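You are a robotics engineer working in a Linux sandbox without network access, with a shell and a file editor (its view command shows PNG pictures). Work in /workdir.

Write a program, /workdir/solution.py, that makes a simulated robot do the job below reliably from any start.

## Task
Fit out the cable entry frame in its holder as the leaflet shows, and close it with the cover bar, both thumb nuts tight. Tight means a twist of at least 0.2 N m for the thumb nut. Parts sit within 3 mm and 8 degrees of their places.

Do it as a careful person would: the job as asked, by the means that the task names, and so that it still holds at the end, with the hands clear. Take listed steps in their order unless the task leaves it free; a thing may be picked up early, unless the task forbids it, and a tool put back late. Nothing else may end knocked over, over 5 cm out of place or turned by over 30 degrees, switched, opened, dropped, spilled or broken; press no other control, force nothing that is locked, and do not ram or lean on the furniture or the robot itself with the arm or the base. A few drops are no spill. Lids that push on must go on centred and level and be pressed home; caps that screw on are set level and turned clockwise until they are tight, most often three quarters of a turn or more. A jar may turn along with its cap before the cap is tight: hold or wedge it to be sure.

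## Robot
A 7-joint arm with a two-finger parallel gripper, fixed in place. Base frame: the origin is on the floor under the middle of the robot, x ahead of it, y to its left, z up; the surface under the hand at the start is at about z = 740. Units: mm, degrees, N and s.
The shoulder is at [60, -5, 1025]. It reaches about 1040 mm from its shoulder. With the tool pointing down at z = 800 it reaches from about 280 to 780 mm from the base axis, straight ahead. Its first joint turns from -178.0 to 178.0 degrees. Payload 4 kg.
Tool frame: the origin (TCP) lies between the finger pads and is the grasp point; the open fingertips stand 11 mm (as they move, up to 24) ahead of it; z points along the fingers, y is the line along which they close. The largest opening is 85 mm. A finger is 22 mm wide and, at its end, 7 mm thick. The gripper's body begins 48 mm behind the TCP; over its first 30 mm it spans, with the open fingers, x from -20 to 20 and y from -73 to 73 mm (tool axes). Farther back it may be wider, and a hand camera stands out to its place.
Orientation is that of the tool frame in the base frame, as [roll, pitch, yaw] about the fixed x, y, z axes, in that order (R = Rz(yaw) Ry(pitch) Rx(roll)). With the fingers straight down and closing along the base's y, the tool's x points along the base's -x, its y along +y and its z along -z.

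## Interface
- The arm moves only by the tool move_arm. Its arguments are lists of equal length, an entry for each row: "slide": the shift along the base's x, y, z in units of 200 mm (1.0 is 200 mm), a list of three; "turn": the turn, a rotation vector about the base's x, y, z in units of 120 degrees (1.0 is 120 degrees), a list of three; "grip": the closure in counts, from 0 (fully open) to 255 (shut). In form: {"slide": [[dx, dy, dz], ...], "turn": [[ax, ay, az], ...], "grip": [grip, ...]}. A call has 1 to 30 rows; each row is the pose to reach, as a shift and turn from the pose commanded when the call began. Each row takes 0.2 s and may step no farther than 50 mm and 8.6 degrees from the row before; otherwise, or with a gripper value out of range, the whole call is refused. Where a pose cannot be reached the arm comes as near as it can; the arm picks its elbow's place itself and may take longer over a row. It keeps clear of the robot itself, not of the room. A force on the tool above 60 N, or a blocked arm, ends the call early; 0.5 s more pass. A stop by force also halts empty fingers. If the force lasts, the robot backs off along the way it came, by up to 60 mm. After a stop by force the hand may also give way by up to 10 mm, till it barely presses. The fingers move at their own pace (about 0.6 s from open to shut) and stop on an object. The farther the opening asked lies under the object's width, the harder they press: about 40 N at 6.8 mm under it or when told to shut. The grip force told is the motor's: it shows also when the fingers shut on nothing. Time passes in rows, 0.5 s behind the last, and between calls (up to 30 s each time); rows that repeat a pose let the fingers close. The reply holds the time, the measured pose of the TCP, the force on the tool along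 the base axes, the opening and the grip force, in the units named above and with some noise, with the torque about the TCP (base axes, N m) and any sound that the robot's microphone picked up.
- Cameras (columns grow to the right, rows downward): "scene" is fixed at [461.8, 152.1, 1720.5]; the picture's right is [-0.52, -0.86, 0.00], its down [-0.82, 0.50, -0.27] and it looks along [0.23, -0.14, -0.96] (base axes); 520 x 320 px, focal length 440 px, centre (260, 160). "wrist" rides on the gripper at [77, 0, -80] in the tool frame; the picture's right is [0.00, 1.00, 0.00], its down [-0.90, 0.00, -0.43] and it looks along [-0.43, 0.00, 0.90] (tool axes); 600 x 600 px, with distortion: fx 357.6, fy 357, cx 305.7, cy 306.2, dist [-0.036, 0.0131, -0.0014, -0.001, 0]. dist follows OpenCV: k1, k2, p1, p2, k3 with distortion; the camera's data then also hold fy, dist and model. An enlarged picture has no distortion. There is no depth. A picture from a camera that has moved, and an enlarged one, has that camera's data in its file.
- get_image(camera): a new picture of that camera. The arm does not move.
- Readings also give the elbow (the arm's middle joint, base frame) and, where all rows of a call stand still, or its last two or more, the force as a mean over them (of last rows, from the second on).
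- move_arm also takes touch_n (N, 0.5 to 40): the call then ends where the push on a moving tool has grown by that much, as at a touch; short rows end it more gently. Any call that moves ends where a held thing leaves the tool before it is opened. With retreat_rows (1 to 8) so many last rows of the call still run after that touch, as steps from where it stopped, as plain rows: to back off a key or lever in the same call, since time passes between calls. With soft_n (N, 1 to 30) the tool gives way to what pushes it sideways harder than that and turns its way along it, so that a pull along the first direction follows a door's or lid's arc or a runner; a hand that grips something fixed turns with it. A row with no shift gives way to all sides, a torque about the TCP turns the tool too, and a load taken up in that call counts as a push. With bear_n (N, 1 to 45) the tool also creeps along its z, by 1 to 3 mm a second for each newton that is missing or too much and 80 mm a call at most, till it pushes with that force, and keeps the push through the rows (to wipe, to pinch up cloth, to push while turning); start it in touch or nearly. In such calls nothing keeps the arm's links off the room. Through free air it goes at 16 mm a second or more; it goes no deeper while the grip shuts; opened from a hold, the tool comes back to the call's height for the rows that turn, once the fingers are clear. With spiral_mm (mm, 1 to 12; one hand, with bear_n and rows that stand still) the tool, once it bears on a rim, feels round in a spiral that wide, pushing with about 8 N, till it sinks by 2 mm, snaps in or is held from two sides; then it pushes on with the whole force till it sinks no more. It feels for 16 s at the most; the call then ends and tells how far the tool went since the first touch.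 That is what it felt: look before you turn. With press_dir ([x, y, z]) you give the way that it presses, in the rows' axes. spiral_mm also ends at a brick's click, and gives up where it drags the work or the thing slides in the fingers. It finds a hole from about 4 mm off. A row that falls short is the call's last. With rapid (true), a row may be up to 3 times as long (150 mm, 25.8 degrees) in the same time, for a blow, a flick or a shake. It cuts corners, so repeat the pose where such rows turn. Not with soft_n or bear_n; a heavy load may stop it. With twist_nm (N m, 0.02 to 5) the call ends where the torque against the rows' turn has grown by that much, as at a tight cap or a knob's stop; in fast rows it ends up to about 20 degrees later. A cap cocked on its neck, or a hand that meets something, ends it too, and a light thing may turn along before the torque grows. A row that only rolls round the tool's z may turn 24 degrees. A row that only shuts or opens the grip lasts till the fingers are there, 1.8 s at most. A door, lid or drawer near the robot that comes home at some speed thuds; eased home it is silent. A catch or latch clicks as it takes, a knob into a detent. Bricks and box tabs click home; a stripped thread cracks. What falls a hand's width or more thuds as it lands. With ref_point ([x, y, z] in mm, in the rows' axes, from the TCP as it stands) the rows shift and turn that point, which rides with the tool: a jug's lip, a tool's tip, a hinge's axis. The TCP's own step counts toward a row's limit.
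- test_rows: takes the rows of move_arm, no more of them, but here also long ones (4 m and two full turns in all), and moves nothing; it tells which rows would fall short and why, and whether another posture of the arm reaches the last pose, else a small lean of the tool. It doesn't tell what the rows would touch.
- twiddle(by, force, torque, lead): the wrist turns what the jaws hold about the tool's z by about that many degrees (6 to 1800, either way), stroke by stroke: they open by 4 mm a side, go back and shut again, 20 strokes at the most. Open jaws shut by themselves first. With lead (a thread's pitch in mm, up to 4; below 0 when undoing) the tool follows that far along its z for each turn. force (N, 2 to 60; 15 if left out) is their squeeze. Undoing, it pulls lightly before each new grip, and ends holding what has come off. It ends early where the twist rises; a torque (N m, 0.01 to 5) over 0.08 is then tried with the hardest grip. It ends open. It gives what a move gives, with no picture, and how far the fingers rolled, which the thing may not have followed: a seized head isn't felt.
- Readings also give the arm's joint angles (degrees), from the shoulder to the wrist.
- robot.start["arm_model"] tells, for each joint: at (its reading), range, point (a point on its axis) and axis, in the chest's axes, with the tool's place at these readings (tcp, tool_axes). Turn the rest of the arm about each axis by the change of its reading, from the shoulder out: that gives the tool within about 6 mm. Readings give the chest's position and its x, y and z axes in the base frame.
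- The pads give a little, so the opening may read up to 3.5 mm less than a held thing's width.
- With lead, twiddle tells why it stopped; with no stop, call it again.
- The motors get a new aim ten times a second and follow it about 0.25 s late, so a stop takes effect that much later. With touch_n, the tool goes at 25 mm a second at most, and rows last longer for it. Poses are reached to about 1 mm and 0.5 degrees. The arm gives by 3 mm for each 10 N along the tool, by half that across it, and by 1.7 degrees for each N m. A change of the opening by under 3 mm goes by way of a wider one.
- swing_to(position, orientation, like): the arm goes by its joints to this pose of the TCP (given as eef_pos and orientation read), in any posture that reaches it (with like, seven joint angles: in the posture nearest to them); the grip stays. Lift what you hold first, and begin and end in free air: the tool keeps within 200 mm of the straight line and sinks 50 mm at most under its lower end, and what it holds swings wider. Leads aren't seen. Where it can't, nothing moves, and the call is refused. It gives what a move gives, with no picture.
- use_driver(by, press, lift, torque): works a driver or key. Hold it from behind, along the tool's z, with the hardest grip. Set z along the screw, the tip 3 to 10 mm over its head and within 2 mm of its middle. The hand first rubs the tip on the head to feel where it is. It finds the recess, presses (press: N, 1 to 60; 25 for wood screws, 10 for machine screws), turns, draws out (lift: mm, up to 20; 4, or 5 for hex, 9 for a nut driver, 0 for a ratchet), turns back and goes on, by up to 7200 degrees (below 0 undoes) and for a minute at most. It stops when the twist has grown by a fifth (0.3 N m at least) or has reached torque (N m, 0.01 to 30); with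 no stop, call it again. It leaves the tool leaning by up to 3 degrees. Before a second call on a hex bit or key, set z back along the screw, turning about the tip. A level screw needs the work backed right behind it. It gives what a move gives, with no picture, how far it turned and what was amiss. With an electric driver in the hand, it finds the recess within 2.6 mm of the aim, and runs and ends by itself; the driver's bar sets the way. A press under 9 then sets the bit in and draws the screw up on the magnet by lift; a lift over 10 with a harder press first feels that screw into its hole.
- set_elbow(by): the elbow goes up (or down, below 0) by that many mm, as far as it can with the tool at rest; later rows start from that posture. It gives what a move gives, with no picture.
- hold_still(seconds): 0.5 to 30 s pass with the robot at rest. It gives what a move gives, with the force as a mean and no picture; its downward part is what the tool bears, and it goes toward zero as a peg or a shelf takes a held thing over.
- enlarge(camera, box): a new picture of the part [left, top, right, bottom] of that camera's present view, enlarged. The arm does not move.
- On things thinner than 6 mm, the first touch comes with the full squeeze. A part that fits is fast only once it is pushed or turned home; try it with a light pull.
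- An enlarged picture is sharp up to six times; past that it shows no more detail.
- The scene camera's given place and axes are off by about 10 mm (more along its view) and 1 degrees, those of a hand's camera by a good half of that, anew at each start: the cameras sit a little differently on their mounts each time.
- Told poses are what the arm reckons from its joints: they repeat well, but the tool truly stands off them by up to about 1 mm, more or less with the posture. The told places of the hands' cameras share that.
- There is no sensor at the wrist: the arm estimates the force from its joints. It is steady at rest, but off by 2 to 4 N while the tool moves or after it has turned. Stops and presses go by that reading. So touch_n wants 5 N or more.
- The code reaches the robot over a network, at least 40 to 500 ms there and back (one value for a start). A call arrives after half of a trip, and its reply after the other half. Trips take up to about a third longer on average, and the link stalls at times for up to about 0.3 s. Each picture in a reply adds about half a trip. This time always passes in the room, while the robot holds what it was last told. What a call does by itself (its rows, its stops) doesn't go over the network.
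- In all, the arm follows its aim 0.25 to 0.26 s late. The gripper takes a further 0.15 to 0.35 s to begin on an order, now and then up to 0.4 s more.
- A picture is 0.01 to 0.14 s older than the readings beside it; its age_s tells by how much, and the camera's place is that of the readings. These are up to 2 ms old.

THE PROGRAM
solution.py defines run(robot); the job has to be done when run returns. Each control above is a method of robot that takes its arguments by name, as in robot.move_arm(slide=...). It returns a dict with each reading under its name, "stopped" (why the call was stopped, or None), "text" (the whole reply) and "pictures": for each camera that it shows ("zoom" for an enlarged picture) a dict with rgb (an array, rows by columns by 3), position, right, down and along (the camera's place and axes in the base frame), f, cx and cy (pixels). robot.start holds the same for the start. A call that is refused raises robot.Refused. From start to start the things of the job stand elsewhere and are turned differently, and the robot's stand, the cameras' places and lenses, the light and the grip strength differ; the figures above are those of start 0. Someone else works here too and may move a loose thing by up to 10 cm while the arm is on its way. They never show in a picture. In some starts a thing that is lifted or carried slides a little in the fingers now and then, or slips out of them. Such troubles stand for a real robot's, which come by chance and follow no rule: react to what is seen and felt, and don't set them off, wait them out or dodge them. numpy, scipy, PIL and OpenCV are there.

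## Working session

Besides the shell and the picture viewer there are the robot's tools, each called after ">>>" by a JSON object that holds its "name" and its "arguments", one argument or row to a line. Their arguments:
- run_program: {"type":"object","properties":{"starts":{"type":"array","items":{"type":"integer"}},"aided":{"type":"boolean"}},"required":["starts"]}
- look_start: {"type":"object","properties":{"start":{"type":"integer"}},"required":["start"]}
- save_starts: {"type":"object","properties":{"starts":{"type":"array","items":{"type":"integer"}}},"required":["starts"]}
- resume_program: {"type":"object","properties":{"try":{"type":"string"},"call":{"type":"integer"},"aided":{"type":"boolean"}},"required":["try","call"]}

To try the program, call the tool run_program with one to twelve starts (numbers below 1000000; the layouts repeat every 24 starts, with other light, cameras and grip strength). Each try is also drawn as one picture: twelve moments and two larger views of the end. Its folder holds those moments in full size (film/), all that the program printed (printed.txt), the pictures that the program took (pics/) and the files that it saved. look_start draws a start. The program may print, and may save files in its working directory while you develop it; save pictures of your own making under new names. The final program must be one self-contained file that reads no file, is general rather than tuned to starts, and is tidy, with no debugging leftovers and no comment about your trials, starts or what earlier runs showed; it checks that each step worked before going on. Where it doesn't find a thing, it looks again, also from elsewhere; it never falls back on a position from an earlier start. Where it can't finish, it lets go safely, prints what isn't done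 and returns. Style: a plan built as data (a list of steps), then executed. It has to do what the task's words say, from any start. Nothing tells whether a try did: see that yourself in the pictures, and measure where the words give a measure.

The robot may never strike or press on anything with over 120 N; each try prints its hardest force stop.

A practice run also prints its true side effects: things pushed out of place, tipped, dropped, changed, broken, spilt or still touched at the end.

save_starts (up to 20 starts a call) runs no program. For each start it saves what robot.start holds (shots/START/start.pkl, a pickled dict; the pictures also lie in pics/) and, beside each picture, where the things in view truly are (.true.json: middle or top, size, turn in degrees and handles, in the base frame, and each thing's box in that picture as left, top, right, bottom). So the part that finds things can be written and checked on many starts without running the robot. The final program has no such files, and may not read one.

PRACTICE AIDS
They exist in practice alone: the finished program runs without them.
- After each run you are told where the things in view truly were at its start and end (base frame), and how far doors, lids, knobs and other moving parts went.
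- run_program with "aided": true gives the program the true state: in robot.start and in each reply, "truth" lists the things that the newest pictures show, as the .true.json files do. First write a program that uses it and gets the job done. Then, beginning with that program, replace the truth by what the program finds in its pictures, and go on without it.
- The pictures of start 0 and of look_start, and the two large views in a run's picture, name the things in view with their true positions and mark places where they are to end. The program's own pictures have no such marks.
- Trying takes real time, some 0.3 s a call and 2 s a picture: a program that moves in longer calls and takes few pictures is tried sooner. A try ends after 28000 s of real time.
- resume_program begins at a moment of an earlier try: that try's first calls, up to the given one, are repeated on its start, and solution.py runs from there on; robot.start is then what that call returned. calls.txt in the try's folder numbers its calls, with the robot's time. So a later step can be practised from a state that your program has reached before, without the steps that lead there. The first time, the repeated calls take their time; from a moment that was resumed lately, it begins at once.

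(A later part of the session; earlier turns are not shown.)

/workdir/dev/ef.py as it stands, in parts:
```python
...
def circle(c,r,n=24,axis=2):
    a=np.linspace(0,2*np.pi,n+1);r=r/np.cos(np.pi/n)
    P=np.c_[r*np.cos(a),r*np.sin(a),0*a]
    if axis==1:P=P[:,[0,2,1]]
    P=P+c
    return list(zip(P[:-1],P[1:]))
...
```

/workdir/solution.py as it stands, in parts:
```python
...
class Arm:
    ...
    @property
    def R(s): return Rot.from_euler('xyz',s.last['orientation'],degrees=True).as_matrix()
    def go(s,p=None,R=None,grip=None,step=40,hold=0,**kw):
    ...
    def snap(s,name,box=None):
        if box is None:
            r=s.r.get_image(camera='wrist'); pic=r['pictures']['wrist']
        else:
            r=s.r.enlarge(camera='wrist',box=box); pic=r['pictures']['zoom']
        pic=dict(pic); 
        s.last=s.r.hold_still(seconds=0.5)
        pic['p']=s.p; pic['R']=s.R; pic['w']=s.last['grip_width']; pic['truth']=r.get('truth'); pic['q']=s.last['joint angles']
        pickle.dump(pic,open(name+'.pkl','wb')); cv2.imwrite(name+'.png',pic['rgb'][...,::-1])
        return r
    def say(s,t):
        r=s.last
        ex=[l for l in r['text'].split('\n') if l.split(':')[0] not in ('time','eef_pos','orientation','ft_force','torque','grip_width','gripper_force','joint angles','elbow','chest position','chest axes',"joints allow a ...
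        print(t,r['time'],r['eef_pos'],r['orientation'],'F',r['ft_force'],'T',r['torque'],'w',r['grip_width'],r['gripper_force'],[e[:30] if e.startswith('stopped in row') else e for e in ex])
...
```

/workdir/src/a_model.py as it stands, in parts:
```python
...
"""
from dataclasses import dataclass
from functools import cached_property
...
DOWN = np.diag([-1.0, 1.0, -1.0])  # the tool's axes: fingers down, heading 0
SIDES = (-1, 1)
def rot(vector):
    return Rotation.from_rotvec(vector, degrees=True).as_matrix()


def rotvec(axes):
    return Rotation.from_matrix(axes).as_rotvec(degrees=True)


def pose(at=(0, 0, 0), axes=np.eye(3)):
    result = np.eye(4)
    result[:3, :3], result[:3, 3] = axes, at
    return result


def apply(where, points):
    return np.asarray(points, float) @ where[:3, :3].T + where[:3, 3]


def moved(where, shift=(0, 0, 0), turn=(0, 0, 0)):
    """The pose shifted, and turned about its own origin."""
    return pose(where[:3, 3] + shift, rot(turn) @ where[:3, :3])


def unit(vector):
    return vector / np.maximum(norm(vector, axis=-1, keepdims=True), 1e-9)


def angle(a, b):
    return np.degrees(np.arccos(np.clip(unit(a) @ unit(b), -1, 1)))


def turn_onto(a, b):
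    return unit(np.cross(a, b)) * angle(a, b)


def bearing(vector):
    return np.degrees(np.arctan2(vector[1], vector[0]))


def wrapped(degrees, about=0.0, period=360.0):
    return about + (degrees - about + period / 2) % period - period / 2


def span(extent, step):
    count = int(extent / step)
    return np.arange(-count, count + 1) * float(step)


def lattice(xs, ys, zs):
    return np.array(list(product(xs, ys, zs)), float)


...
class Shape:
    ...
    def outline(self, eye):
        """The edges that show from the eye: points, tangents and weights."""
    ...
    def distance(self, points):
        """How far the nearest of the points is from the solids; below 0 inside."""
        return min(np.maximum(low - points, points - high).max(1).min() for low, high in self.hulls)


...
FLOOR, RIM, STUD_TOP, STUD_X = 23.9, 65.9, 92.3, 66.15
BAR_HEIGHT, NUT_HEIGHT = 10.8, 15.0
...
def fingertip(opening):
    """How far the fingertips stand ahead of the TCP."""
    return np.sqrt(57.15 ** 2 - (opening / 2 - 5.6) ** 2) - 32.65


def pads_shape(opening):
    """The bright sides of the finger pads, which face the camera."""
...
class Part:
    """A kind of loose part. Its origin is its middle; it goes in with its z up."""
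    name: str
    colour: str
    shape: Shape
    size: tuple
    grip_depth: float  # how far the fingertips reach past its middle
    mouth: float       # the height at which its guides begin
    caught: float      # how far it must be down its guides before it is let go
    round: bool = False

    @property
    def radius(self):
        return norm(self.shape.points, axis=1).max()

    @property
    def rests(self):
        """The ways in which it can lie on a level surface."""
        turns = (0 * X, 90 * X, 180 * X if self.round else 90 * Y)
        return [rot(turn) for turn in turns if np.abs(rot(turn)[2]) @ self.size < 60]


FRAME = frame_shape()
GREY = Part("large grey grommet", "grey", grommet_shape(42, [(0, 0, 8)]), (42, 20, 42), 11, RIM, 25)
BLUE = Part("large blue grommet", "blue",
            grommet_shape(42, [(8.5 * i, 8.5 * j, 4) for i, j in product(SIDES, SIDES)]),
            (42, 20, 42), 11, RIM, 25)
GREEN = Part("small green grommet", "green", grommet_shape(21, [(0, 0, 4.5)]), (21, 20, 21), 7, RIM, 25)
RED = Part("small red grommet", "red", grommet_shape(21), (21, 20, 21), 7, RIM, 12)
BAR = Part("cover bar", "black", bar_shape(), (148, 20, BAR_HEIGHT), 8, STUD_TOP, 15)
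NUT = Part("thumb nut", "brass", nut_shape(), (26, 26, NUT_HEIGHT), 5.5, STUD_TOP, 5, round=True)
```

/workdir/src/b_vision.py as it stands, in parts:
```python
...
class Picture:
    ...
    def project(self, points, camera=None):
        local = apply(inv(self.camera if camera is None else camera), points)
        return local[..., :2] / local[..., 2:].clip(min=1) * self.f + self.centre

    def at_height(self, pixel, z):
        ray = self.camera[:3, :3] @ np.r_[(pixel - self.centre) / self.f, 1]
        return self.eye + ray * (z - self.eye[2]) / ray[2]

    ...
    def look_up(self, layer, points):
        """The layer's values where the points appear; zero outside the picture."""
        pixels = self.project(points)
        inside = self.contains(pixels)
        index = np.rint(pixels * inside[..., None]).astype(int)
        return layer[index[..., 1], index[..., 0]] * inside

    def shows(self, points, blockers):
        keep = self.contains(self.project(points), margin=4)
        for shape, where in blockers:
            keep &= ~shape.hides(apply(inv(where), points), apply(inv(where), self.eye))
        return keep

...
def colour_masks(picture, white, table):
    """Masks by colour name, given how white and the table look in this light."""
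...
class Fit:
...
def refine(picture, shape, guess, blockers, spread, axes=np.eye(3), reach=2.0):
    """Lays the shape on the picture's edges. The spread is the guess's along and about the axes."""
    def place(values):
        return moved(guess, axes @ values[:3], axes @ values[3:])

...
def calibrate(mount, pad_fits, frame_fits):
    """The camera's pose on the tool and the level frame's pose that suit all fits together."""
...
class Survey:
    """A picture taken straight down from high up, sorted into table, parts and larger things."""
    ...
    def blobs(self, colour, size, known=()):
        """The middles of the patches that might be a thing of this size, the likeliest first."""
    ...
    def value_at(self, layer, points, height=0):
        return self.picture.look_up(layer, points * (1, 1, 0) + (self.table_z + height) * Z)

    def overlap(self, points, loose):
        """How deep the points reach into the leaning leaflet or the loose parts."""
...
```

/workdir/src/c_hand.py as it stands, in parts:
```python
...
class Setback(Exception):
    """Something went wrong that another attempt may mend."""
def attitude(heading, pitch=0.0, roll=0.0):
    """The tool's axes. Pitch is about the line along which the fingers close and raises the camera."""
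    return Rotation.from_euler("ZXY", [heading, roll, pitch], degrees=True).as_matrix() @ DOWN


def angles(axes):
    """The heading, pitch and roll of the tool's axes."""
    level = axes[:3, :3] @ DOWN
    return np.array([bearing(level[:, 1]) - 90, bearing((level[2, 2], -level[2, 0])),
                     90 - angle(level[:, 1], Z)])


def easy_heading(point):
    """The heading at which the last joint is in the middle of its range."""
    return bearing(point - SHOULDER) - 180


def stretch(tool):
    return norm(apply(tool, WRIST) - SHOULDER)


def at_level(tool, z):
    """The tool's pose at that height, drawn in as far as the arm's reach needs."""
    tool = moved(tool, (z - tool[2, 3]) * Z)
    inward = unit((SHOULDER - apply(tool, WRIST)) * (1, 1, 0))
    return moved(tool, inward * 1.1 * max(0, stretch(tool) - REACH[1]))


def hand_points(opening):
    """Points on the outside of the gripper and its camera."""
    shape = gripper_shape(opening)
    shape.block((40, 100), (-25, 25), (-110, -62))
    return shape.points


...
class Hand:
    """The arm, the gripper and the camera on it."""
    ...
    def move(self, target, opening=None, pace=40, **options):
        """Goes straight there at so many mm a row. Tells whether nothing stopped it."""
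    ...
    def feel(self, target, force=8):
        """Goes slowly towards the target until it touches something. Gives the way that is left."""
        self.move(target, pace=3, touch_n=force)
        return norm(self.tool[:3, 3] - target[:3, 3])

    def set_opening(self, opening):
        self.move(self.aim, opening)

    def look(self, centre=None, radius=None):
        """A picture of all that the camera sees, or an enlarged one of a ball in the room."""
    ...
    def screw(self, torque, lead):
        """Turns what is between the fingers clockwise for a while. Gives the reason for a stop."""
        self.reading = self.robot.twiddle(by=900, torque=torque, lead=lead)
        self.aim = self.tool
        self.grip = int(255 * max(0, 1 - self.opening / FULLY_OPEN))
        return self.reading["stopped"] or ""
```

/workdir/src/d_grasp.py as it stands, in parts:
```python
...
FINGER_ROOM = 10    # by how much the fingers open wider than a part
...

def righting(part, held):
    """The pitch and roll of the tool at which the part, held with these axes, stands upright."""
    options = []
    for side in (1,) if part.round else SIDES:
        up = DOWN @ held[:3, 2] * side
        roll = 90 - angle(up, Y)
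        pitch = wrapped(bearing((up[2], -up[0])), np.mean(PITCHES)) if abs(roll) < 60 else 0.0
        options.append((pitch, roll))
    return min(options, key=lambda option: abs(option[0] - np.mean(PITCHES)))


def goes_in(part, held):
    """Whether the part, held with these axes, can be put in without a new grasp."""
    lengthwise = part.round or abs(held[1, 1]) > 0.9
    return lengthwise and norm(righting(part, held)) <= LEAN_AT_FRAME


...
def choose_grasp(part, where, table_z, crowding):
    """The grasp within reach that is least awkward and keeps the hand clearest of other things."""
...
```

```bash
cd /workdir && df -h . | tail -1; ls runs/009_start24/pics | head -5; head -8 runs/009_start24/calls.txt | cut -c1-150
python3 - <<'E'
s=open('src/a_model.py').read()
s=s.replace("""    round: bool = False

""","""    proud: float = 2   # how far over its seat it may stand once it is let go
    room_below: float = 0  # for the fingertips, where it lies on a rest
    round: bool = False

""")
s=s.replace("8, STUD_TOP, 15)","8, STUD_TOP, 15, room_below=7)")
s=s.replace("5.5, STUD_TOP, 5, round=True)","5.5, STUD_TOP, 5, proud=11, round=True)")
open('src/a_model.py','w').write(s)
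E
cat > src/e_job.py <<'E'


# ---------------------------------------------------------------- the job

TRAVEL = 150  # the TCP's height over the table on its way
VIEWPOINTS = ((525, 50), (390, 0), (470, 280), (470, -230))  # from where the table is searched
FRAME_VIEWS = ((0, 25), (45, -10), (90, 0), (140, -20))       # turn and pitch; the last shows the seats
NUDGES = ((0, 0), (0, 0), (0.7, 0), (-0.7, 0), (0, 1), (0, -1), (1.4, 0), (-1.4, 0))
TIGHT, THREAD_LEAD = 0.45, 1.0
ATTEMPTS = 8


class Job:
    """What is known of the table, and the things that can be done on it."""

    def __init__(self, robot):
        self.hand = Hand(robot)
        self.table_z, self.white = 740.0, np.full(3, 255.0)
        self.frame = self.survey = None
        self.fitted = {}   # shapes and poses of the parts that are in, by their places
        self.begun = set()  # places that a part has been brought to
        self.held = None   # the pose of the part in the fingers, in the tool's frame
        self.width = 0.0   # of that part

    # ---- seeing

    def assembly(self, but=None):
        return [(FRAME, self.frame)] + [thing for place, thing in self.fitted.items() if place != but]

    def surveys(self):
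        for x, y in VIEWPOINTS:
            self.hand.go(pose((x, y, self.table_z + 375), attitude(-180, 25.5)), FULLY_OPEN)
            self.survey = Survey(self.hand.look(), self.table_z, self.white)
            yield self.survey

    def face(self, point, turn, pitch):
        """Brings the point before the camera, clear of the fingers."""
        axes = attitude(easy_heading(point) + turn, pitch)
        self.hand.go(pose(point - 130 * axes[:, 2], axes), FULLY_OPEN)

    def likeness(self, part, fit, blockers):
        """From 0 to 1: how well both the edges and the colour bear the fit out."""
        points = apply(fit.where, part.shape.filling)
        points = points[fit.picture.shows(points, blockers)]
        if len(points) < 10:
            return 0.0
        mask = colour_masks(fit.picture, self.white, self.survey.table_colour)[part.colour]
        return fit.support * min(1, 3 * fit.picture.look_up(mask, points).mean())

    def find_frame(self, _):
        """Finds the frame, and with it the camera's true pose on the hand and the look of white."""
        hand = self.hand
        for survey in self.surveys():
            top = survey.picture
            pads = match(top, pads_shape(hand.opening), [top.tool],
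                         lattice(span(16, 1.5), span(16, 1.5), span(20, 2)), 1.5, [], [5] * 3 + [0.6] * 3)
            hand.mount = inv(pads.where) @ top.camera
            for pixel in survey.blobs("black", (148, 25))[:4]:
                foot = top.at_height(pixel, self.table_z + 40) - 40 * Z
                picture = hand.look(foot + 40 * Z, 125)
                fit = match(picture, FRAME, [pose(foot, rot(yaw * Z)) for yaw in range(0, 360, 4)],
                            lattice(span(24, 3), span(24, 3), [0]), 3, [picture.gripper], [8, 8, 5, 1, 1, 5], keep=6)
                if fit.support > 0.5 and self.measure_frame(fit, pads):
                    return
        raise Setback("the frame is not to be seen")

    def measure_frame(self, fit, pads):
        hand, fits = self.hand, []
        for view in FRAME_VIEWS:
            middle = apply(fit.where, 45 * Z)
            self.face(middle, *view)
            picture = hand.look(middle, 125)
            fit = match(picture, FRAME, [fit.where, moved(fit.where, turn=180 * Z)],
                        lattice(span(12, 2), span(12, 2), span(9, 3)), 2, [picture.gripper], [5] * 3 + [2] * 3)
            if fit.support < 0.5:
                return False
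            fits.append(fit)
        hand.mount, self.frame = calibrate(hand.mount, [pads], fits)
        self.table_z = self.frame[2, 3]
        label = apply(fit.where, lattice(span(30, 1), span(4.5, 1.5) - 30, [8.3]))
        self.white = np.percentile(picture.look_up(picture.smooth, label), 70, axis=0)
        return True

    def inspect(self, part, point):
        """The pose of such a part lying at about that point, or None."""
        picture = self.hand.look(point, part.radius + 18)
        blockers = [picture.gripper] + self.assembly()
        ray = (picture.eye - point) / (picture.eye - point)[2]
        yaws = np.arange(0, 360 if part.round else 180, 160 / part.radius)
        guesses = [pose(point, rot(yaw * Z) @ rest) for rest in part.rests
                   for yaw in (yaws[:1] if part.round and abs(rest[2, 2]) > 0.5 else yaws)]
        shifts = lattice(span(9, 1.5), span(9, 1.5), span(10, 10)) @ np.array([X, Y, ray])
        fit = match(picture, part.shape, guesses, shifts, 1.5, blockers, [5, 5, 5, 2, 2, 10], keep=6)
        return fit.where if self.likeness(part, fit, blockers) > 0.45 else None

    def find(self, part):
        for survey in self.surveys():
            for pixel in survey.blobs(part.colour, part.size, self.assembly())[:4]:
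                where = self.inspect(part, survey.picture.at_height(pixel, self.table_z + 18))
                if where is not None:
                    return where
        raise Setback(f"the {part.name} is not to be seen")

    def measure_held(self, part):
        """Looks how the part sits in the fingers. Tells whether it could be made out."""
        self.check_hold(part)
        picture = self.hand.look(apply(self.hand.tool, self.held[:3, 3]), 1.15 * part.radius + 12)
        guess, axes = picture.tool @ self.held, picture.tool[:3, :3]
        blockers = [picture.gripper] + self.assembly()
        guesses = [moved(guess, turn=tilt * axes[:, 1]) for tilt in span(24, 100 / part.radius)]
        askew = 0.3 if abs(self.hand.opening - self.width) < 0.6 else 5
        fit = match(picture, part.shape, guesses, lattice(span(10, 1), [0], span(10, 1)) @ axes.T, 1,
                    blockers, [3, 0.5, 3, askew, 5, 0.4], axes)
        seen = self.likeness(part, fit, blockers) > 0.45
        if seen:
            self.held = inv(picture.tool) @ fit.where
        return seen

    def frame_from_here(self, part):
        """The frame's pose as the camera sees it now, so that its errors and the part's cancel."""
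        picture = self.hand.look(apply(self.frame, 45 * Z), 125)
        blockers = [picture.gripper, (part.shape, picture.tool @ self.held), *self.fitted.values()]
        fit = refine(picture, FRAME, self.frame, blockers, [1, 1, 0.1, 0.02, 0.02, 0.3], reach=1.5)
        return fit.where if fit.support > 0.45 else self.frame

    def height_over(self, place):
        """How far over its seat the part stands in its guides; None if it isn't there."""
        part, seat = place.part, self.frame @ place.seat
        self.face(seat[:3, 3], *FRAME_VIEWS[-1])
        picture = self.hand.look(seat[:3, 3], part.radius + 25)
        blockers = [picture.gripper] + self.assembly(but=place)
        heights = np.arange(-1, part.mouth - place.foot - 2)
        fit = match(picture, part.shape, [seat], lattice([0], [0], heights), 1, blockers, [1, 1, 3, 2, 2, 1])
        off = inv(seat) @ fit.where
        if self.likeness(part, fit, blockers) > 0.45 and norm(off[:2, 3]) < 3 and angle(off[:3, 2], Z) < 8:
            return off[2, 3]
        return None

    def crowding(self, points, part):
        """How far these points of the hand reach into things other than the part."""
        clearance = min(shape.distance(apply(inv(where), points)) for shape, where in self.assembly())
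        placed = [place.part for place in self.fitted]
        loose = [other for other in (GREY, BLUE, GREEN, RED) if other not in placed + [part]]
        return max(0, 2 - clearance) + 0.2 * self.survey.overlap(points, loose)

    # ---- handling

    def holding(self):
        return self.held is not None and -3 < self.hand.opening - self.width < 4

    def check_hold(self, part):
        if not self.holding():
            raise Setback(f"the {part.name} is not in the fingers")

    def rise(self):
        """Goes straight up out of whatever is near, then to the height for travelling."""
        hand, level = self.hand, self.table_z + TRAVEL
        if hand.aim[2, 3] < level - 40:
            hand.move(moved(hand.aim, 25 * Z), pace=10)
        if hand.aim[2, 3] < level - 5:
            hand.move(at_level(hand.aim, level), pace=25)

    def release(self):
        self.held = None
        self.hand.set_opening(max(self.width, self.hand.opening) + FINGER_ROOM)
        self.hand.move(self.hand.aim @ pose(-30 * Z), pace=10)
        self.rise()

    def pick(self, part):
        hand, where = self.hand, self.find(part)
        for _ in range(4):
            grasp = choose_grasp(part, where, self.table_z, lambda points: self.crowding(points, part))
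            hover = grasp.tool @ pose(-60 * Z)
            off = inv(hover) @ hand.tool
            if norm(off[:3, 3]) < 12 and norm(rotvec(off[:3, :3])) < 20:
                break
            self.rise()
            hand.go(at_level(hover, self.table_z + TRAVEL), grasp.width + 30)
            hand.go(hover, pace=20)
            where = self.inspect(part, where[:3, 3])
            if where is None:
                raise Setback(f"the {part.name} is no longer where it was")
        hand.go(grasp.tool @ pose(-45 * Z), grasp.width + FINGER_ROOM)
        if hand.feel(grasp.tool, force=10) > 5:
            raise Setback(f"the fingers met something on their way to the {part.name}")
        hand.set_opening(0)
        self.held, self.width = squared(part, inv(hand.tool) @ where, hand.opening - grasp.width), grasp.width
        self.check_hold(part)
        self.rise()
        if not self.measure_held(part):
            raise Setback(f"the {part.name} can't be made out in the fingers")

    def free_spot(self, part):
        """A bare spot of the table, handy for the arm."""
        spots = lattice(np.arange(450, 620, 10), span(300, 10), [self.table_z])
        room = self.survey.value_at(self.survey.free_around, spots)
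        room = np.minimum(room, [FRAME.distance(spot[None]) for spot in apply(inv(self.frame), spots)])
        return spots[(room.clip(max=part.radius + 70) - 0.05 * norm(spots - self.hand.tool[:3, 3], axis=1)).argmax()]

    def set_down(self, part):
        """Puts the held part on the table, as nearly upright as the hand can lean."""
        hand, spot = self.hand, self.free_spot(part)
        pitch, roll = righting(part, self.held)
        options = []
        for turn in span(150, 30):
            tool = pose(spot, attitude(easy_heading(spot) + turn, np.clip(pitch, *PITCHES), np.clip(roll, -40, 40)))
            points = apply(tool @ self.held, part.shape.points)
            tool = moved(tool, spot - (*points[:, :2].mean(0), points[:, 2].min()))
            crowding = self.crowding(apply(tool, hand_points(self.width + FINGER_ROOM)), part)
            options.append((20 * crowding + abs(stretch(tool) - 520) / 10, turn, tool))
        tool = min(options)[2]
        self.rise()
        hand.go(at_level(tool, self.table_z + TRAVEL))
        hand.go(moved(tool, 30 * Z), pace=20)
        hand.feel(moved(tool, -5 * Z))
        self.release()

    def let_go(self, part):
        """Empties the hand safely and takes it clear."""
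        if self.holding():
            self.set_down(part)
        elif self.held is not None:
            self.release()
        self.rise()

    def line_up(self, place, nudge):
        """Brings the held part just over its guides. Gives the pose of its seat."""
        hand, part = self.hand, place.part
        above = pose((part.mouth - place.foot + 5) * Z)
        seat = self.frame @ place.seat
        for _ in range(4):
            if not self.measure_held(part) or not goes_in(part, self.held):
                raise Setback(f"the {part.name} has turned in the fingers")
            held = facing(part, self.held)
            off = inv(seat @ above) @ hand.tool @ held
            if norm(off[:3, 3]) < 5:
                seat = self.frame_from_here(part) @ place.seat @ pose((*nudge, 0))
            hand.feel(seat @ above @ inv(held), force=10)
            if norm(off[:3, 3]) < 2 and angle(off[:3, 2], Z) < 2:
                break
        return seat

    def put_in(self, place):
        """Lowers the held part down its guides and lets it go."""
        hand, part = self.hand, place.part
        self.begun.add(place)
        over = self.frame @ place.seat @ inv(facing(part, self.held))
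        hand.move(at_level(over, self.table_z + TRAVEL))
        for nudge in NUDGES:
            seat = self.line_up(place, nudge)
            start = hand.aim
            hand.feel(moved(seat, -1.5 * Z) @ inv(facing(part, self.held)))
            self.measure_held(part)
            foot = place.foot + (inv(seat) @ hand.tool @ self.held)[2, 3]
            if foot < part.mouth - part.caught:
                self.release()
                return
            hand.move(start, pace=5)
        raise Setback(f"the {part.name} doesn't go in")

    def reach_for(self, place, height, depth):
        """Sets the open fingers around a part that stands in its guides."""
        hand, width = self.hand, place.part.size[1]
        tool = self.frame @ place.seat @ pose((height - depth + fingertip(width)) * Z, DOWN)
        hand.go(at_level(tool, self.table_z + TRAVEL), width + FINGER_ROOM)
        if hand.feel(tool, force=10) > 3:
            raise Setback(f"the fingers met something on their way to the {place.part.name}")

    def press_home(self, place, height):
        self.reach_for(place, height, place.part.grip_depth)
        self.hand.set_opening(0)
        self.hand.feel(moved(self.hand.aim, -(height + 5) * Z), force=20)
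        self.release()

    # ---- steps

    def insert(self, place):
        part = place.part
        height = self.height_over(place) if place in self.begun else None
        if height is None:
            self.pick(part)
            if not goes_in(part, self.held):
                raise Setback(f"the {part.name} needs another grasp")
            self.put_in(place)
            height = self.height_over(place)
        if height is not None and height > part.proud:
            self.press_home(place, height)
            height = self.height_over(place)
        if height is None or height > part.proud:
            raise Setback(f"the {part.name} is not in its seat")
        self.fitted[place] = (part.shape, moved(self.frame @ place.seat, height * part.round * Z))

    def tighten(self, place):
        height = self.height_over(place)
        if height is None:
            self.fitted.pop(place, None)
            self.insert(place)
            raise Setback("the thumb nut had to be put on again")
        self.reach_for(place, height, depth=2.5)
        stop = ""
        for _ in range(6):
            stop = stop or self.hand.screw(TIGHT, THREAD_LEAD)
        self.rise()
        height = self.height_over(place)
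        if "torque asked" not in stop or height is None or height > 1.5:
            raise Setback("the thumb nut is not tight on the bar")
        self.fitted[place] = (place.part.shape, self.frame @ place.seat)

    def carry_out(self, step):
        """Tries the step until it has worked. Tells whether it has."""
        troubles = (Setback, self.hand.robot.Refused)
        for _ in range(ATTEMPTS):
            try:
                step.action(self, step.place)
                return True
            except troubles as trouble:
                print(f"{step.name}: {trouble}")
            for _ in range(3):
                with suppress(*troubles):
                    self.let_go(step.place and step.place.part)
                    break
        return False


# ---------------------------------------------------------------- the plan

@dataclass(frozen=True)
class Place:
    """Where a part belongs: how far along the frame, and the height of its foot."""
    part: Part
    x: float
    foot: float

    @property
    def seat(self):
        return pose((self.x, 0, self.foot + self.part.size[2] / 2))


@dataclass(frozen=True)
class Step:
    name: str
    action: Callable
    place: Place = None


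FIRST_NUT, SECOND_NUT = (Place(NUT, side * STUD_X, RIM + BAR_HEIGHT) for side in SIDES)
PLAN = [
    Step("find the frame", Job.find_frame),
    Step("fit the grey grommet", Job.insert, Place(GREY, -39.2, FLOOR)),
    Step("fit the green grommet", Job.insert, Place(GREEN, -4.05, FLOOR)),
    Step("fit the red grommet", Job.insert, Place(RED, -4.05, FLOOR + GREEN.size[2])),
    Step("fit the blue grommet", Job.insert, Place(BLUE, 31.1, FLOOR)),
    Step("fit the cover bar", Job.insert, Place(BAR, 0, RIM)),
    Step("put on the first thumb nut", Job.insert, FIRST_NUT),
    Step("tighten the first thumb nut", Job.tighten, FIRST_NUT),
    Step("put on the second thumb nut", Job.insert, SECOND_NUT),
    Step("tighten the second thumb nut", Job.tighten, SECOND_NUT),
]


def run(robot):
    job = Job(robot)
    for index, step in enumerate(PLAN):
        if not job.carry_out(step):
            print("Not done:", "; ".join(left.name for left in PLAN[index:]))
            return
    print("The frame is fitted out and closed, and both thumb nuts are tight.")
E
python3 - <<'E'
s=open('/workdir/src/a_model.py').read()
s=s.replace("from dataclasses","from collections.abc import Callable\nfrom contextlib import suppress\nfrom dataclasses",1)
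open('/workdir/src/a_model.py','w').write(s)
s=open('/workdir/src/d_grasp.py').read()
s=s.replace('''def righting(''','''def squared(part, held, excess):
    """The part's pose in the hand once the fingers have shut on it, with so much excess width."""
    axes = held[:3, :3]
    if part.round:
        across = unit(Y - axes[:, 2] * axes[1, 2])
    else:
        across = max([*axes.T, *-axes.T], key=lambda axis: axis[1])
    turn = turn_onto(across, Y) * (excess < 0.6, 1, 1)
    return moved(held, -held[1, 3] * Y, turn)


def facing(part, held):
    """Of the poses in the hand that look alike, the one that is most nearly square with the tool."""
    if part.round:
        return pose(held[:3, 3], rot(turn_onto(-Z, held[:3, 2])) @ DOWN)
    alike = [held] + [held @ pose(axes=rot(180 * axis)) for axis in (X, Y, Z)]
    return max(alike, key=lambda other: np.trace(other[:3, :3] @ DOWN))


def righting(''')
open('/workdir/src/d_grasp.py','w').write(s)
E
cat > src/z_dev.py <<'E'


# ================= practice hooks
import pickle as _pk, time as _tm
np.set_printoptions(precision=1, suppress=True, linewidth=200)
_S = dict(n=0, truth={}, log=None, k=0, calls=0, cache={})
def _log(*a):
    if _S['log'] is None: _S['log'] = open('log.txt', 'w')
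    print(*a, file=_S['log'], flush=True)
def _truth(name):
    return [(t['centre'], t['yaw'], t['tilt']) for t in _S['truth'].get(name, [])]
class _Robot:
    def __init__(s, r): s.r = r; s.start = r.start; s.Refused = r.Refused
    def __getattr__(s, n):
        f = getattr(s.r, n)
        def g(**k):
            _S['calls'] += 1
            r = f(**k)
            if r.get('truth') and n == 'enlarge':
                _S['truth'] = {}
                for t in r['truth']: _S['truth'].setdefault(t['name'], []).append(t)
            if n == 'enlarge': _S['n'] += 1
            if 'eef_pos' in r:
                ex = [l[:75] for l in r['text'].split('\n') if l.split(':')[0] not in ('time','eef_pos','orientation','ft_force','torque','grip_width','gripper_force','joint angles','elbow','chest position','chest axes','mean force',"joints allow a turn about the tool's z of")]
                ax = Rotation.from_euler('xyz', r['orientation'], degrees=True).as_matrix()
                _log('  #%d' % _S['calls'], n[:4], k.get('touch_n', ''), 't', r['time'], r['eef_pos'], angles(ax), 'F', np.array(r.get('mean force', r['ft_force'])), 'Tz', r['torque'][2], 'w', r['grip_width'], 'j3/7', int(r['joint angles'][2]), int(r['joint angles'][6]), *ex)
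            return r
        return g
def _draw(fit, shape, bl, tag):
    p = fit.picture; size = 400
    im = cv2.resize(np.uint8(p.rgb[..., ::-1]), (size, size), interpolation=cv2.INTER_AREA)
    P, _, _ = p.outline(shape, fit.where, bl)
    for u in p.project(apply(fit.where, P))[::2]: cv2.circle(im, tuple(int(v) for v in np.rint(((u + .5) * size / 600 - .5) * 8)), 5, (255, 0, 255), -1, cv2.LINE_AA, 3)
    _S['k'] += 1
    cv2.imwrite('f%03d_%s.jpg' % (_S['k'], tag), im)
    return _S['k']
_look = Hand.look
def _look2(s, *a):
    p = _look(s, *a); p.n = _S['n']
    with open('shots.pkl', 'ab') as f: _pk.dump(dict(n=p.n, call=_S['calls'], f=p.f, cx=p.centre[0], cy=p.centre[1], tool=p.tool, mount=s.mount, w=s.opening, truth=_S['truth'], args=a, state=_state(_S['job'])), f)
    return p
Hand.look = _look2
def _state(j):
    idx = lambda pl: [st.place for st in PLAN].index(pl)
    return dict(frame=j.frame, white=j.white, table_z=j.table_z, held=j.held, width=j.width, table=j.survey and j.survey.table_colour, fitted={idx(k): v[1] for k, v in j.fitted.items()}, step=_S.get('step'))
_lik = Job.likeness
def _lik2(s, part, fit, bl):
    import sys
    v = _lik(s, part, fit, bl); who = sys._getframe(1).f_code.co_name
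    k = _draw(fit, part.shape, bl, who[:7] + '_' + part.colour); w = fit.where
    ex = ''
    if who == 'measure_held':
        h = facing(part, inv(fit.picture.tool) @ w); ex = 'held %s %s' % (h[:3, 3], rotvec(h[:3, :3] @ DOWN))
    _log('FIT f%03d p%d' % (k, fit.picture.n), who, part.colour, 'sup %.2f lik %.2f' % (fit.support, v), w[:3, 3], 'yaw %.1f tilt %.1f' % (wrapped(bearing(w[:3, 0]), -90, 180), angle(w[:3, 2], Z)), ex, _truth(part.name))
    return v
Job.likeness = _lik2
_match = match
def match(picture, shape, guesses, shifts, step, blockers, *a, **k):
    f = _match(picture, shape, guesses, shifts, step, blockers, *a, **k)
    if shape is FRAME or not blockers:
        _log('FIT f%03d' % _draw(f, shape, blockers, 'frame'), 'frame' if shape is FRAME else 'pads', 'sup %.2f' % f.support, f.where[:3, 3], round(bearing(f.where[:3, 0]), 1))
    return f
def _wrap(name, show):
    f = getattr(Job, name)
    def g(s, *a, **k):
        r = f(s, *a, **k); _log(name.upper(), show(s, r, *a)); return r
    setattr(Job, name, g)
_wrap('measure_frame', lambda s, r, *a: r and '%s %.2f mount %s white %s' % (s.frame[:3, 3], bearing(s.frame[:3, 0]), s.hand.mount[:3, 3], s.white))
_wrap('frame_from_here', lambda s, r, *a: '%s %.2f' % ((inv(s.frame) @ r)[:3, 3].round(2).tolist(), bearing((inv(s.frame) @ r)[:3, 0])))
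_wrap('height_over', lambda s, r, pl: '%s %s' % (pl.part.colour, r if r is None else round(r, 1)))
_wrap('line_up', lambda s, r, pl, n: '%s %s' % (pl.part.colour, n))
_co = Job.carry_out
def _co2(s, step):
    _S['job'] = s; _S['step'] = PLAN.index(step); _log('STEP', step.name, 'cpu %.0f' % _tm.process_time()); return _co(s, step)
Job.carry_out = _co2
_si = Setback.__init__
def _si2(s, m): _log('SETBACK', m); _si(s, m)
Setback.__init__ = _si2
_run = run
def run(robot): _run(_Robot(robot))
E
cat > mk.sh <<'E'
#!/bin/bash
cd /workdir; if [ "$1" = final ]; then cat src/[a-e]_*.py > solution.py; else cat src/[a-e]_*.py src/z_dev.py $1 > solution.py; fi; python3 -c "import solution" && wc -l solution.py; rm -rf __pycache__
E
chmod +x mk.sh; ./mk.sh
```

```text
/dev/vda        252G  2.0G   80G   3% /
000_scene.json
000_scene.png
000_wrist.json
000_wrist.png
004_zoom.json
1 3.0 s move_arm
2 6.3 s move_arm
3 6.4 s enlarge
4 7.5 s hold_still
5 9.7 s move_arm
6 9.8 s enlarge
7 10.9 s hold_still
8 13.6 s move_arm
1239 solution.py
```

>>> {"name": "run_program", "arguments": {
  "starts": [0,25],
  "aided": true
}}

```text
start 0: the program crashed; ended at 22 s after 12 calls; force stops 0; side effects: none; picture: runs/010_start0/film.png
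truly, at the start (base frame, mm): large grey grommet middle [526.0, 192.0, 761.0], turned -128.0 degrees; large blue grommet middle [507.0, -55.0, 761.0], turned -56.0 degrees; small green grommet middle [671.0, 231.0, 750.0], turned -65.0 degrees; small red grommet middle [590.0, -186.0, 750.0], turned -72.0 degrees; cover bar middle [761.0, 258.0, 761.0], turned -61.0 degrees; thumb nut middle [754.0, -101.0, 755.0], turned -106.0 degrees; thumb nut middle [739.0, -155.0, 755.0], turned -106.0 degrees; entry frame middle [690.0, 50.0, 790.0], turned -90.0 degrees
truly, at the end (base frame, mm): large grey grommet middle [526.0, 192.0, 761.0], turned -128.0 degrees; small green grommet middle [671.0, 231.0, 750.0], turned -65.0 degrees; small red grommet middle [590.0, -186.0, 750.0], turned -72.0 degrees; cover bar middle [761.0, 258.0, 761.0], turned -61.0 degrees; thumb nut middle [754.0, -101.0, 755.0], turned -106.0 degrees; thumb nut middle [739.0, -155.0, 755.0], turned -106.0 degrees; entry frame middle [690.0, 50.0, 790.0], turned -90.0 degrees; bar rest middle [761.0, 258.0, 748.0], turned -61.0 degrees; nut board middle [746.0, -128.0, 748.0], turned -106.0 degrees; leaflet middle [965.0, 149.0, 873.0], turned -79.0 degrees
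Traceback (most recent call last):
  File "solution.py", line 1239, in run
    def run(robot): _run(_Robot(robot))
                    ~~~~^^^^^^^^^^^^^^^
  File "solution.py", line 1156, in run
    if not job.carry_out(step):
           ~~~~~~~~~~~~~^^^^^^
  File "solution.py", line 1233, in _co2
    _S['job'] = s; _S['step'] = PLAN.index(step); _log('STEP', step.name, 'cpu %.0f' % _tm.process_time()); return _co(s, step)
                                                                                                                   ~~~^^^^^^^^^
  File "solution.py", line 1106, in carry_out
    step.action(self, step.place)
    ~~~~~~~~~~~^^^^^^^^^^^^^^^^^^
  File "solution.py", line 855, in find_frame
    if fit.support > 0.5 and self.measure_frame(fit, pads):
                             ~~~~~~~~~~~~~~~~~~^^^^^^^^^^^
  File "solution.py", line 1225, in g
    r = f(s, *a, **k); _log(name.upper(), show(s, r, *a)); return r
  File "solution.py", line 873, in measure_frame
    self.white = np.percentile(picture.look_up(picture.smooth, label), 70, axis=0)
                               ~~~~~~~~~~~~~~~^^^^^^^^^^^^^^^^^^^^^^^
  File "solution.py", line 340, in look_up
    return layer[index[..., 1], index[..., 0]] * inside
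           ~~~~~~~~~~~~~~~~~~~~~~~~~~~~~~~~~~~~^~~~~~~~
ValueError: operands could not be broadcast together with shapes (427,3) (427,)

start 25: the program crashed; ended at 22 s after 12 calls; force stops 0; side effects: none; picture: runs/010_start25/film.png
truly, at the start (base frame, mm): large grey grommet middle [542.0, 95.0, 761.0], turned -118.0 degrees; large blue grommet middle [554.0, -4.0, 761.0], turned -61.0 degrees; small green grommet middle [698.0, 198.0, 750.0], turned -85.0 degrees; small red grommet middle [592.0, -212.0, 750.0], turned -77.0 degrees; cover bar middle [835.0, 280.0, 761.0], turned -60.0 degrees; thumb nut middle [749.0, -135.0, 755.0], turned -97.0 degrees; thumb nut middle [742.0, -191.0, 755.0], turned -97.0 degrees; entry frame middle [690.0, 50.0, 790.0], turned -90.0 degrees; nut board middle [745.0, -163.0, 748.0], turned -97.0 degrees
truly, at the end (base frame, mm): large blue grommet middle [554.0, -4.0, 761.0], turned -61.0 degrees; small green grommet middle [698.0, 198.0, 750.0], turned -85.0 degrees; small red grommet middle [592.0, -212.0, 750.0], turned -77.0 degrees; cover bar middle [835.0, 280.0, 761.0], turned -60.0 degrees; thumb nut middle [749.0, -135.0, 755.0], turned -97.0 degrees; thumb nut middle [742.0, -191.0, 755.0], turned -97.0 degrees; entry frame middle [690.0, 50.0, 790.0], turned -90.0 degrees; nut board middle [745.0, -163.0, 748.0], turned -97.0 degrees; bar rest middle [835.0, 280.0, 748.0], turned -60.0 degrees; leaflet middle [962.0, -47.0, 873.0], turned -106.0 degrees
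Traceback (most recent call last):
  File "solution.py", line 1239, in run
    def run(robot): _run(_Robot(robot))
                    ~~~~^^^^^^^^^^^^^^^
  File "solution.py", line 1156, in run
    if not job.carry_out(step):
           ~~~~~~~~~~~~~^^^^^^
  File "solution.py", line 1233, in _co2
    _S['job'] = s; _S['step'] = PLAN.index(step); _log('STEP', step.name, 'cpu %.0f' % _tm.process_time()); return _co(s, step)
                                                                                                                   ~~~^^^^^^^^^
  File "solution.py", line 1106, in carry_out
    step.action(self, step.place)
    ~~~~~~~~~~~^^^^^^^^^^^^^^^^^^
  File "solution.py", line 855, in find_frame
    if fit.support > 0.5 and self.measure_frame(fit, pads):
                             ~~~~~~~~~~~~~~~~~~^^^^^^^^^^^
  File "solution.py", line 1225, in g
    r = f(s, *a, **k); _log(name.upper(), show(s, r, *a)); return r
  File "solution.py", line 873, in measure_frame
    self.white = np.percentile(picture.look_up(picture.smooth, label), 70, axis=0)
                               ~~~~~~~~~~~~~~~^^^^^^^^^^^^^^^^^^^^^^^
  File "solution.py", line 340, in look_up
    return layer[index[..., 1], index[..., 0]] * inside
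           ~~~~~~~~~~~~~~~~~~~~~~~~~~~~~~~~~~~~^~~~~~~~
ValueError: operands could not be broadcast together with shapes (427,3) (427,)
```

```bash
cd /workdir && wc -l src/*; python3 - <<'E'
s=open('src/b_vision.py').read()
s=s.replace("""        return layer[index[..., 1], index[..., 0]] * inside
""","""        values = layer[index[..., 1], index[..., 0]]
        values[~inside] = 0
        return values
""")
open('src/b_vision.py','w').write(s)
E
./mk.sh
```

```text
  304 src/a_model.py
  256 src/b_vision.py
  132 src/c_hand.py
  100 src/d_grasp.py
  367 src/e_job.py
   80 src/z_dev.py
 1239 total
1241 solution.py
```

>>> {"name": "run_program", "arguments": {
  "starts": [0,25],
  "aided": true
}}

```text
start 0: the program ran to its end; ended at 851 s after 355 calls; force stops 0; side effects: none; picture: runs/011_start0/film.png
truly, at the start (base frame, mm): large grey grommet middle [526.0, 192.0, 761.0], turned -128.0 degrees; large blue grommet middle [507.0, -55.0, 761.0], turned -56.0 degrees; small green grommet middle [671.0, 231.0, 750.0], turned -65.0 degrees; small red grommet middle [590.0, -186.0, 750.0], turned -72.0 degrees; cover bar middle [761.0, 258.0, 761.0], turned -61.0 degrees; thumb nut middle [754.0, -101.0, 755.0], turned -106.0 degrees; thumb nut middle [739.0, -155.0, 755.0], turned -106.0 degrees; entry frame middle [690.0, 50.0, 790.0], turned -90.0 degrees
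truly, at the end (base frame, mm): large grey grommet middle [690.0, 88.0, 785.0], turned -89.0 degrees; large blue grommet middle [691.0, 19.0, 785.0], turned 90.0 degrees; small green grommet middle [690.0, 54.0, 774.0], turned 90.0 degrees; small red grommet middle [690.0, 54.0, 795.0], turned 90.0 degrees; cover bar middle [689.0, 49.0, 811.0], turned 90.0 degrees; thumb nut middle [690.0, 116.0, 824.0], turned -50.0 degrees; thumb nut middle [739.0, -155.0, 755.0], turned -105.0 degrees; nut board middle [746.0, -128.0, 748.0], turned -106.0 degrees; entry frame middle [690.0, 50.0, 790.0], turned -90.0 degrees; leaflet middle [965.0, 149.0, 873.0], turned -79.0 degrees; bar rest middle [761.0, 258.0, 748.0], turned -61.0 degrees
fit the green grommet: the small green grommet is not in the fingers
fit the green grommet: the small green grommet is not in the fingers
fit the red grommet: the small red grommet is not in the fingers
put on the first thumb nut: the thumb nut is not in the fingers
put on the first thumb nut: the thumb nut is not in the fingers
put on the second thumb nut: the thumb nut is not in the fingers
put on the second thumb nut: the thumb nut is not in the fingers
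put on the second thumb nut: the thumb nut is not in the fingers
put on the second thumb nut: the thumb nut is not in the fingers
put on the second thumb nut: the thumb nut is not in the fingers
put on the second thumb nut: the thumb nut is not in the fingers
put on the second thumb nut: the thumb nut is not in the fingers
put on the second thumb nut: the thumb nut is not in the fingers
Not done: put on the second thumb nut; tighten the second thumb nut

start 25: the program ran to its end; ended at 583 s after 302 calls; force stops 0; side effects: none; picture: runs/011_start25/film.png
truly, at the start (base frame, mm): large grey grommet middle [542.0, 95.0, 761.0], turned -118.0 degrees; large blue grommet middle [554.0, -4.0, 761.0], turned -61.0 degrees; small green grommet middle [698.0, 198.0, 750.0], turned -85.0 degrees; small red grommet middle [592.0, -212.0, 750.0], turned -77.0 degrees; cover bar middle [835.0, 280.0, 761.0], turned -60.0 degrees; thumb nut middle [749.0, -135.0, 755.0], turned -97.0 degrees; thumb nut middle [742.0, -191.0, 755.0], turned -97.0 degrees; entry frame middle [690.0, 50.0, 790.0], turned -90.0 degrees; nut board middle [745.0, -163.0, 748.0], turned -97.0 degrees
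truly, at the end (base frame, mm): large grey grommet middle [690.0, 89.0, 785.0], turned -90.0 degrees; large blue grommet middle [690.0, 19.0, 785.0], turned 90.0 degrees; small green grommet middle [691.0, 54.0, 774.0], turned 90.0 degrees; small red grommet middle [690.0, 54.0, 795.0], turned 90.0 degrees; cover bar middle [690.0, 50.0, 811.0], turned 90.0 degrees; thumb nut middle [749.0, -136.0, 755.0], turned -95.0 degrees; thumb nut middle [742.0, -191.0, 755.0], turned -97.0 degrees; nut board middle [745.0, -163.0, 748.0], turned -97.0 degrees; entry frame middle [690.0, 50.0, 790.0], turned -90.0 degrees; leaflet middle [962.0, -47.0, 873.0], turned -106.0 degrees; bar rest middle [835.0, 280.0, 748.0], turned -60.0 degrees
fit the green grommet: the small green grommet is no longer where it was
fit the blue grommet: the large blue grommet is not in the fingers
fit the blue grommet: the large blue grommet is not in the fingers
fit the cover bar: the cover bar needs another grasp
put on the first thumb nut: the thumb nut is not in the fingers
put on the first thumb nut: the thumb nut is not in the fingers
put on the first thumb nut: the thumb nut is not in the fingers
put on the first thumb nut: the thumb nut is not in the fingers
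put on the first thumb nut: the thumb nut is not in the fingers
put on the first thumb nut: the thumb nut is not in the fingers
put on the first thumb nut: the thumb nut is not in the fingers
put on the first thumb nut: the thumb nut is not in the fingers
Not done: put on the first thumb nut; tighten the first thumb nut; put on the second thumb nut; tighten the second thumb nut
```

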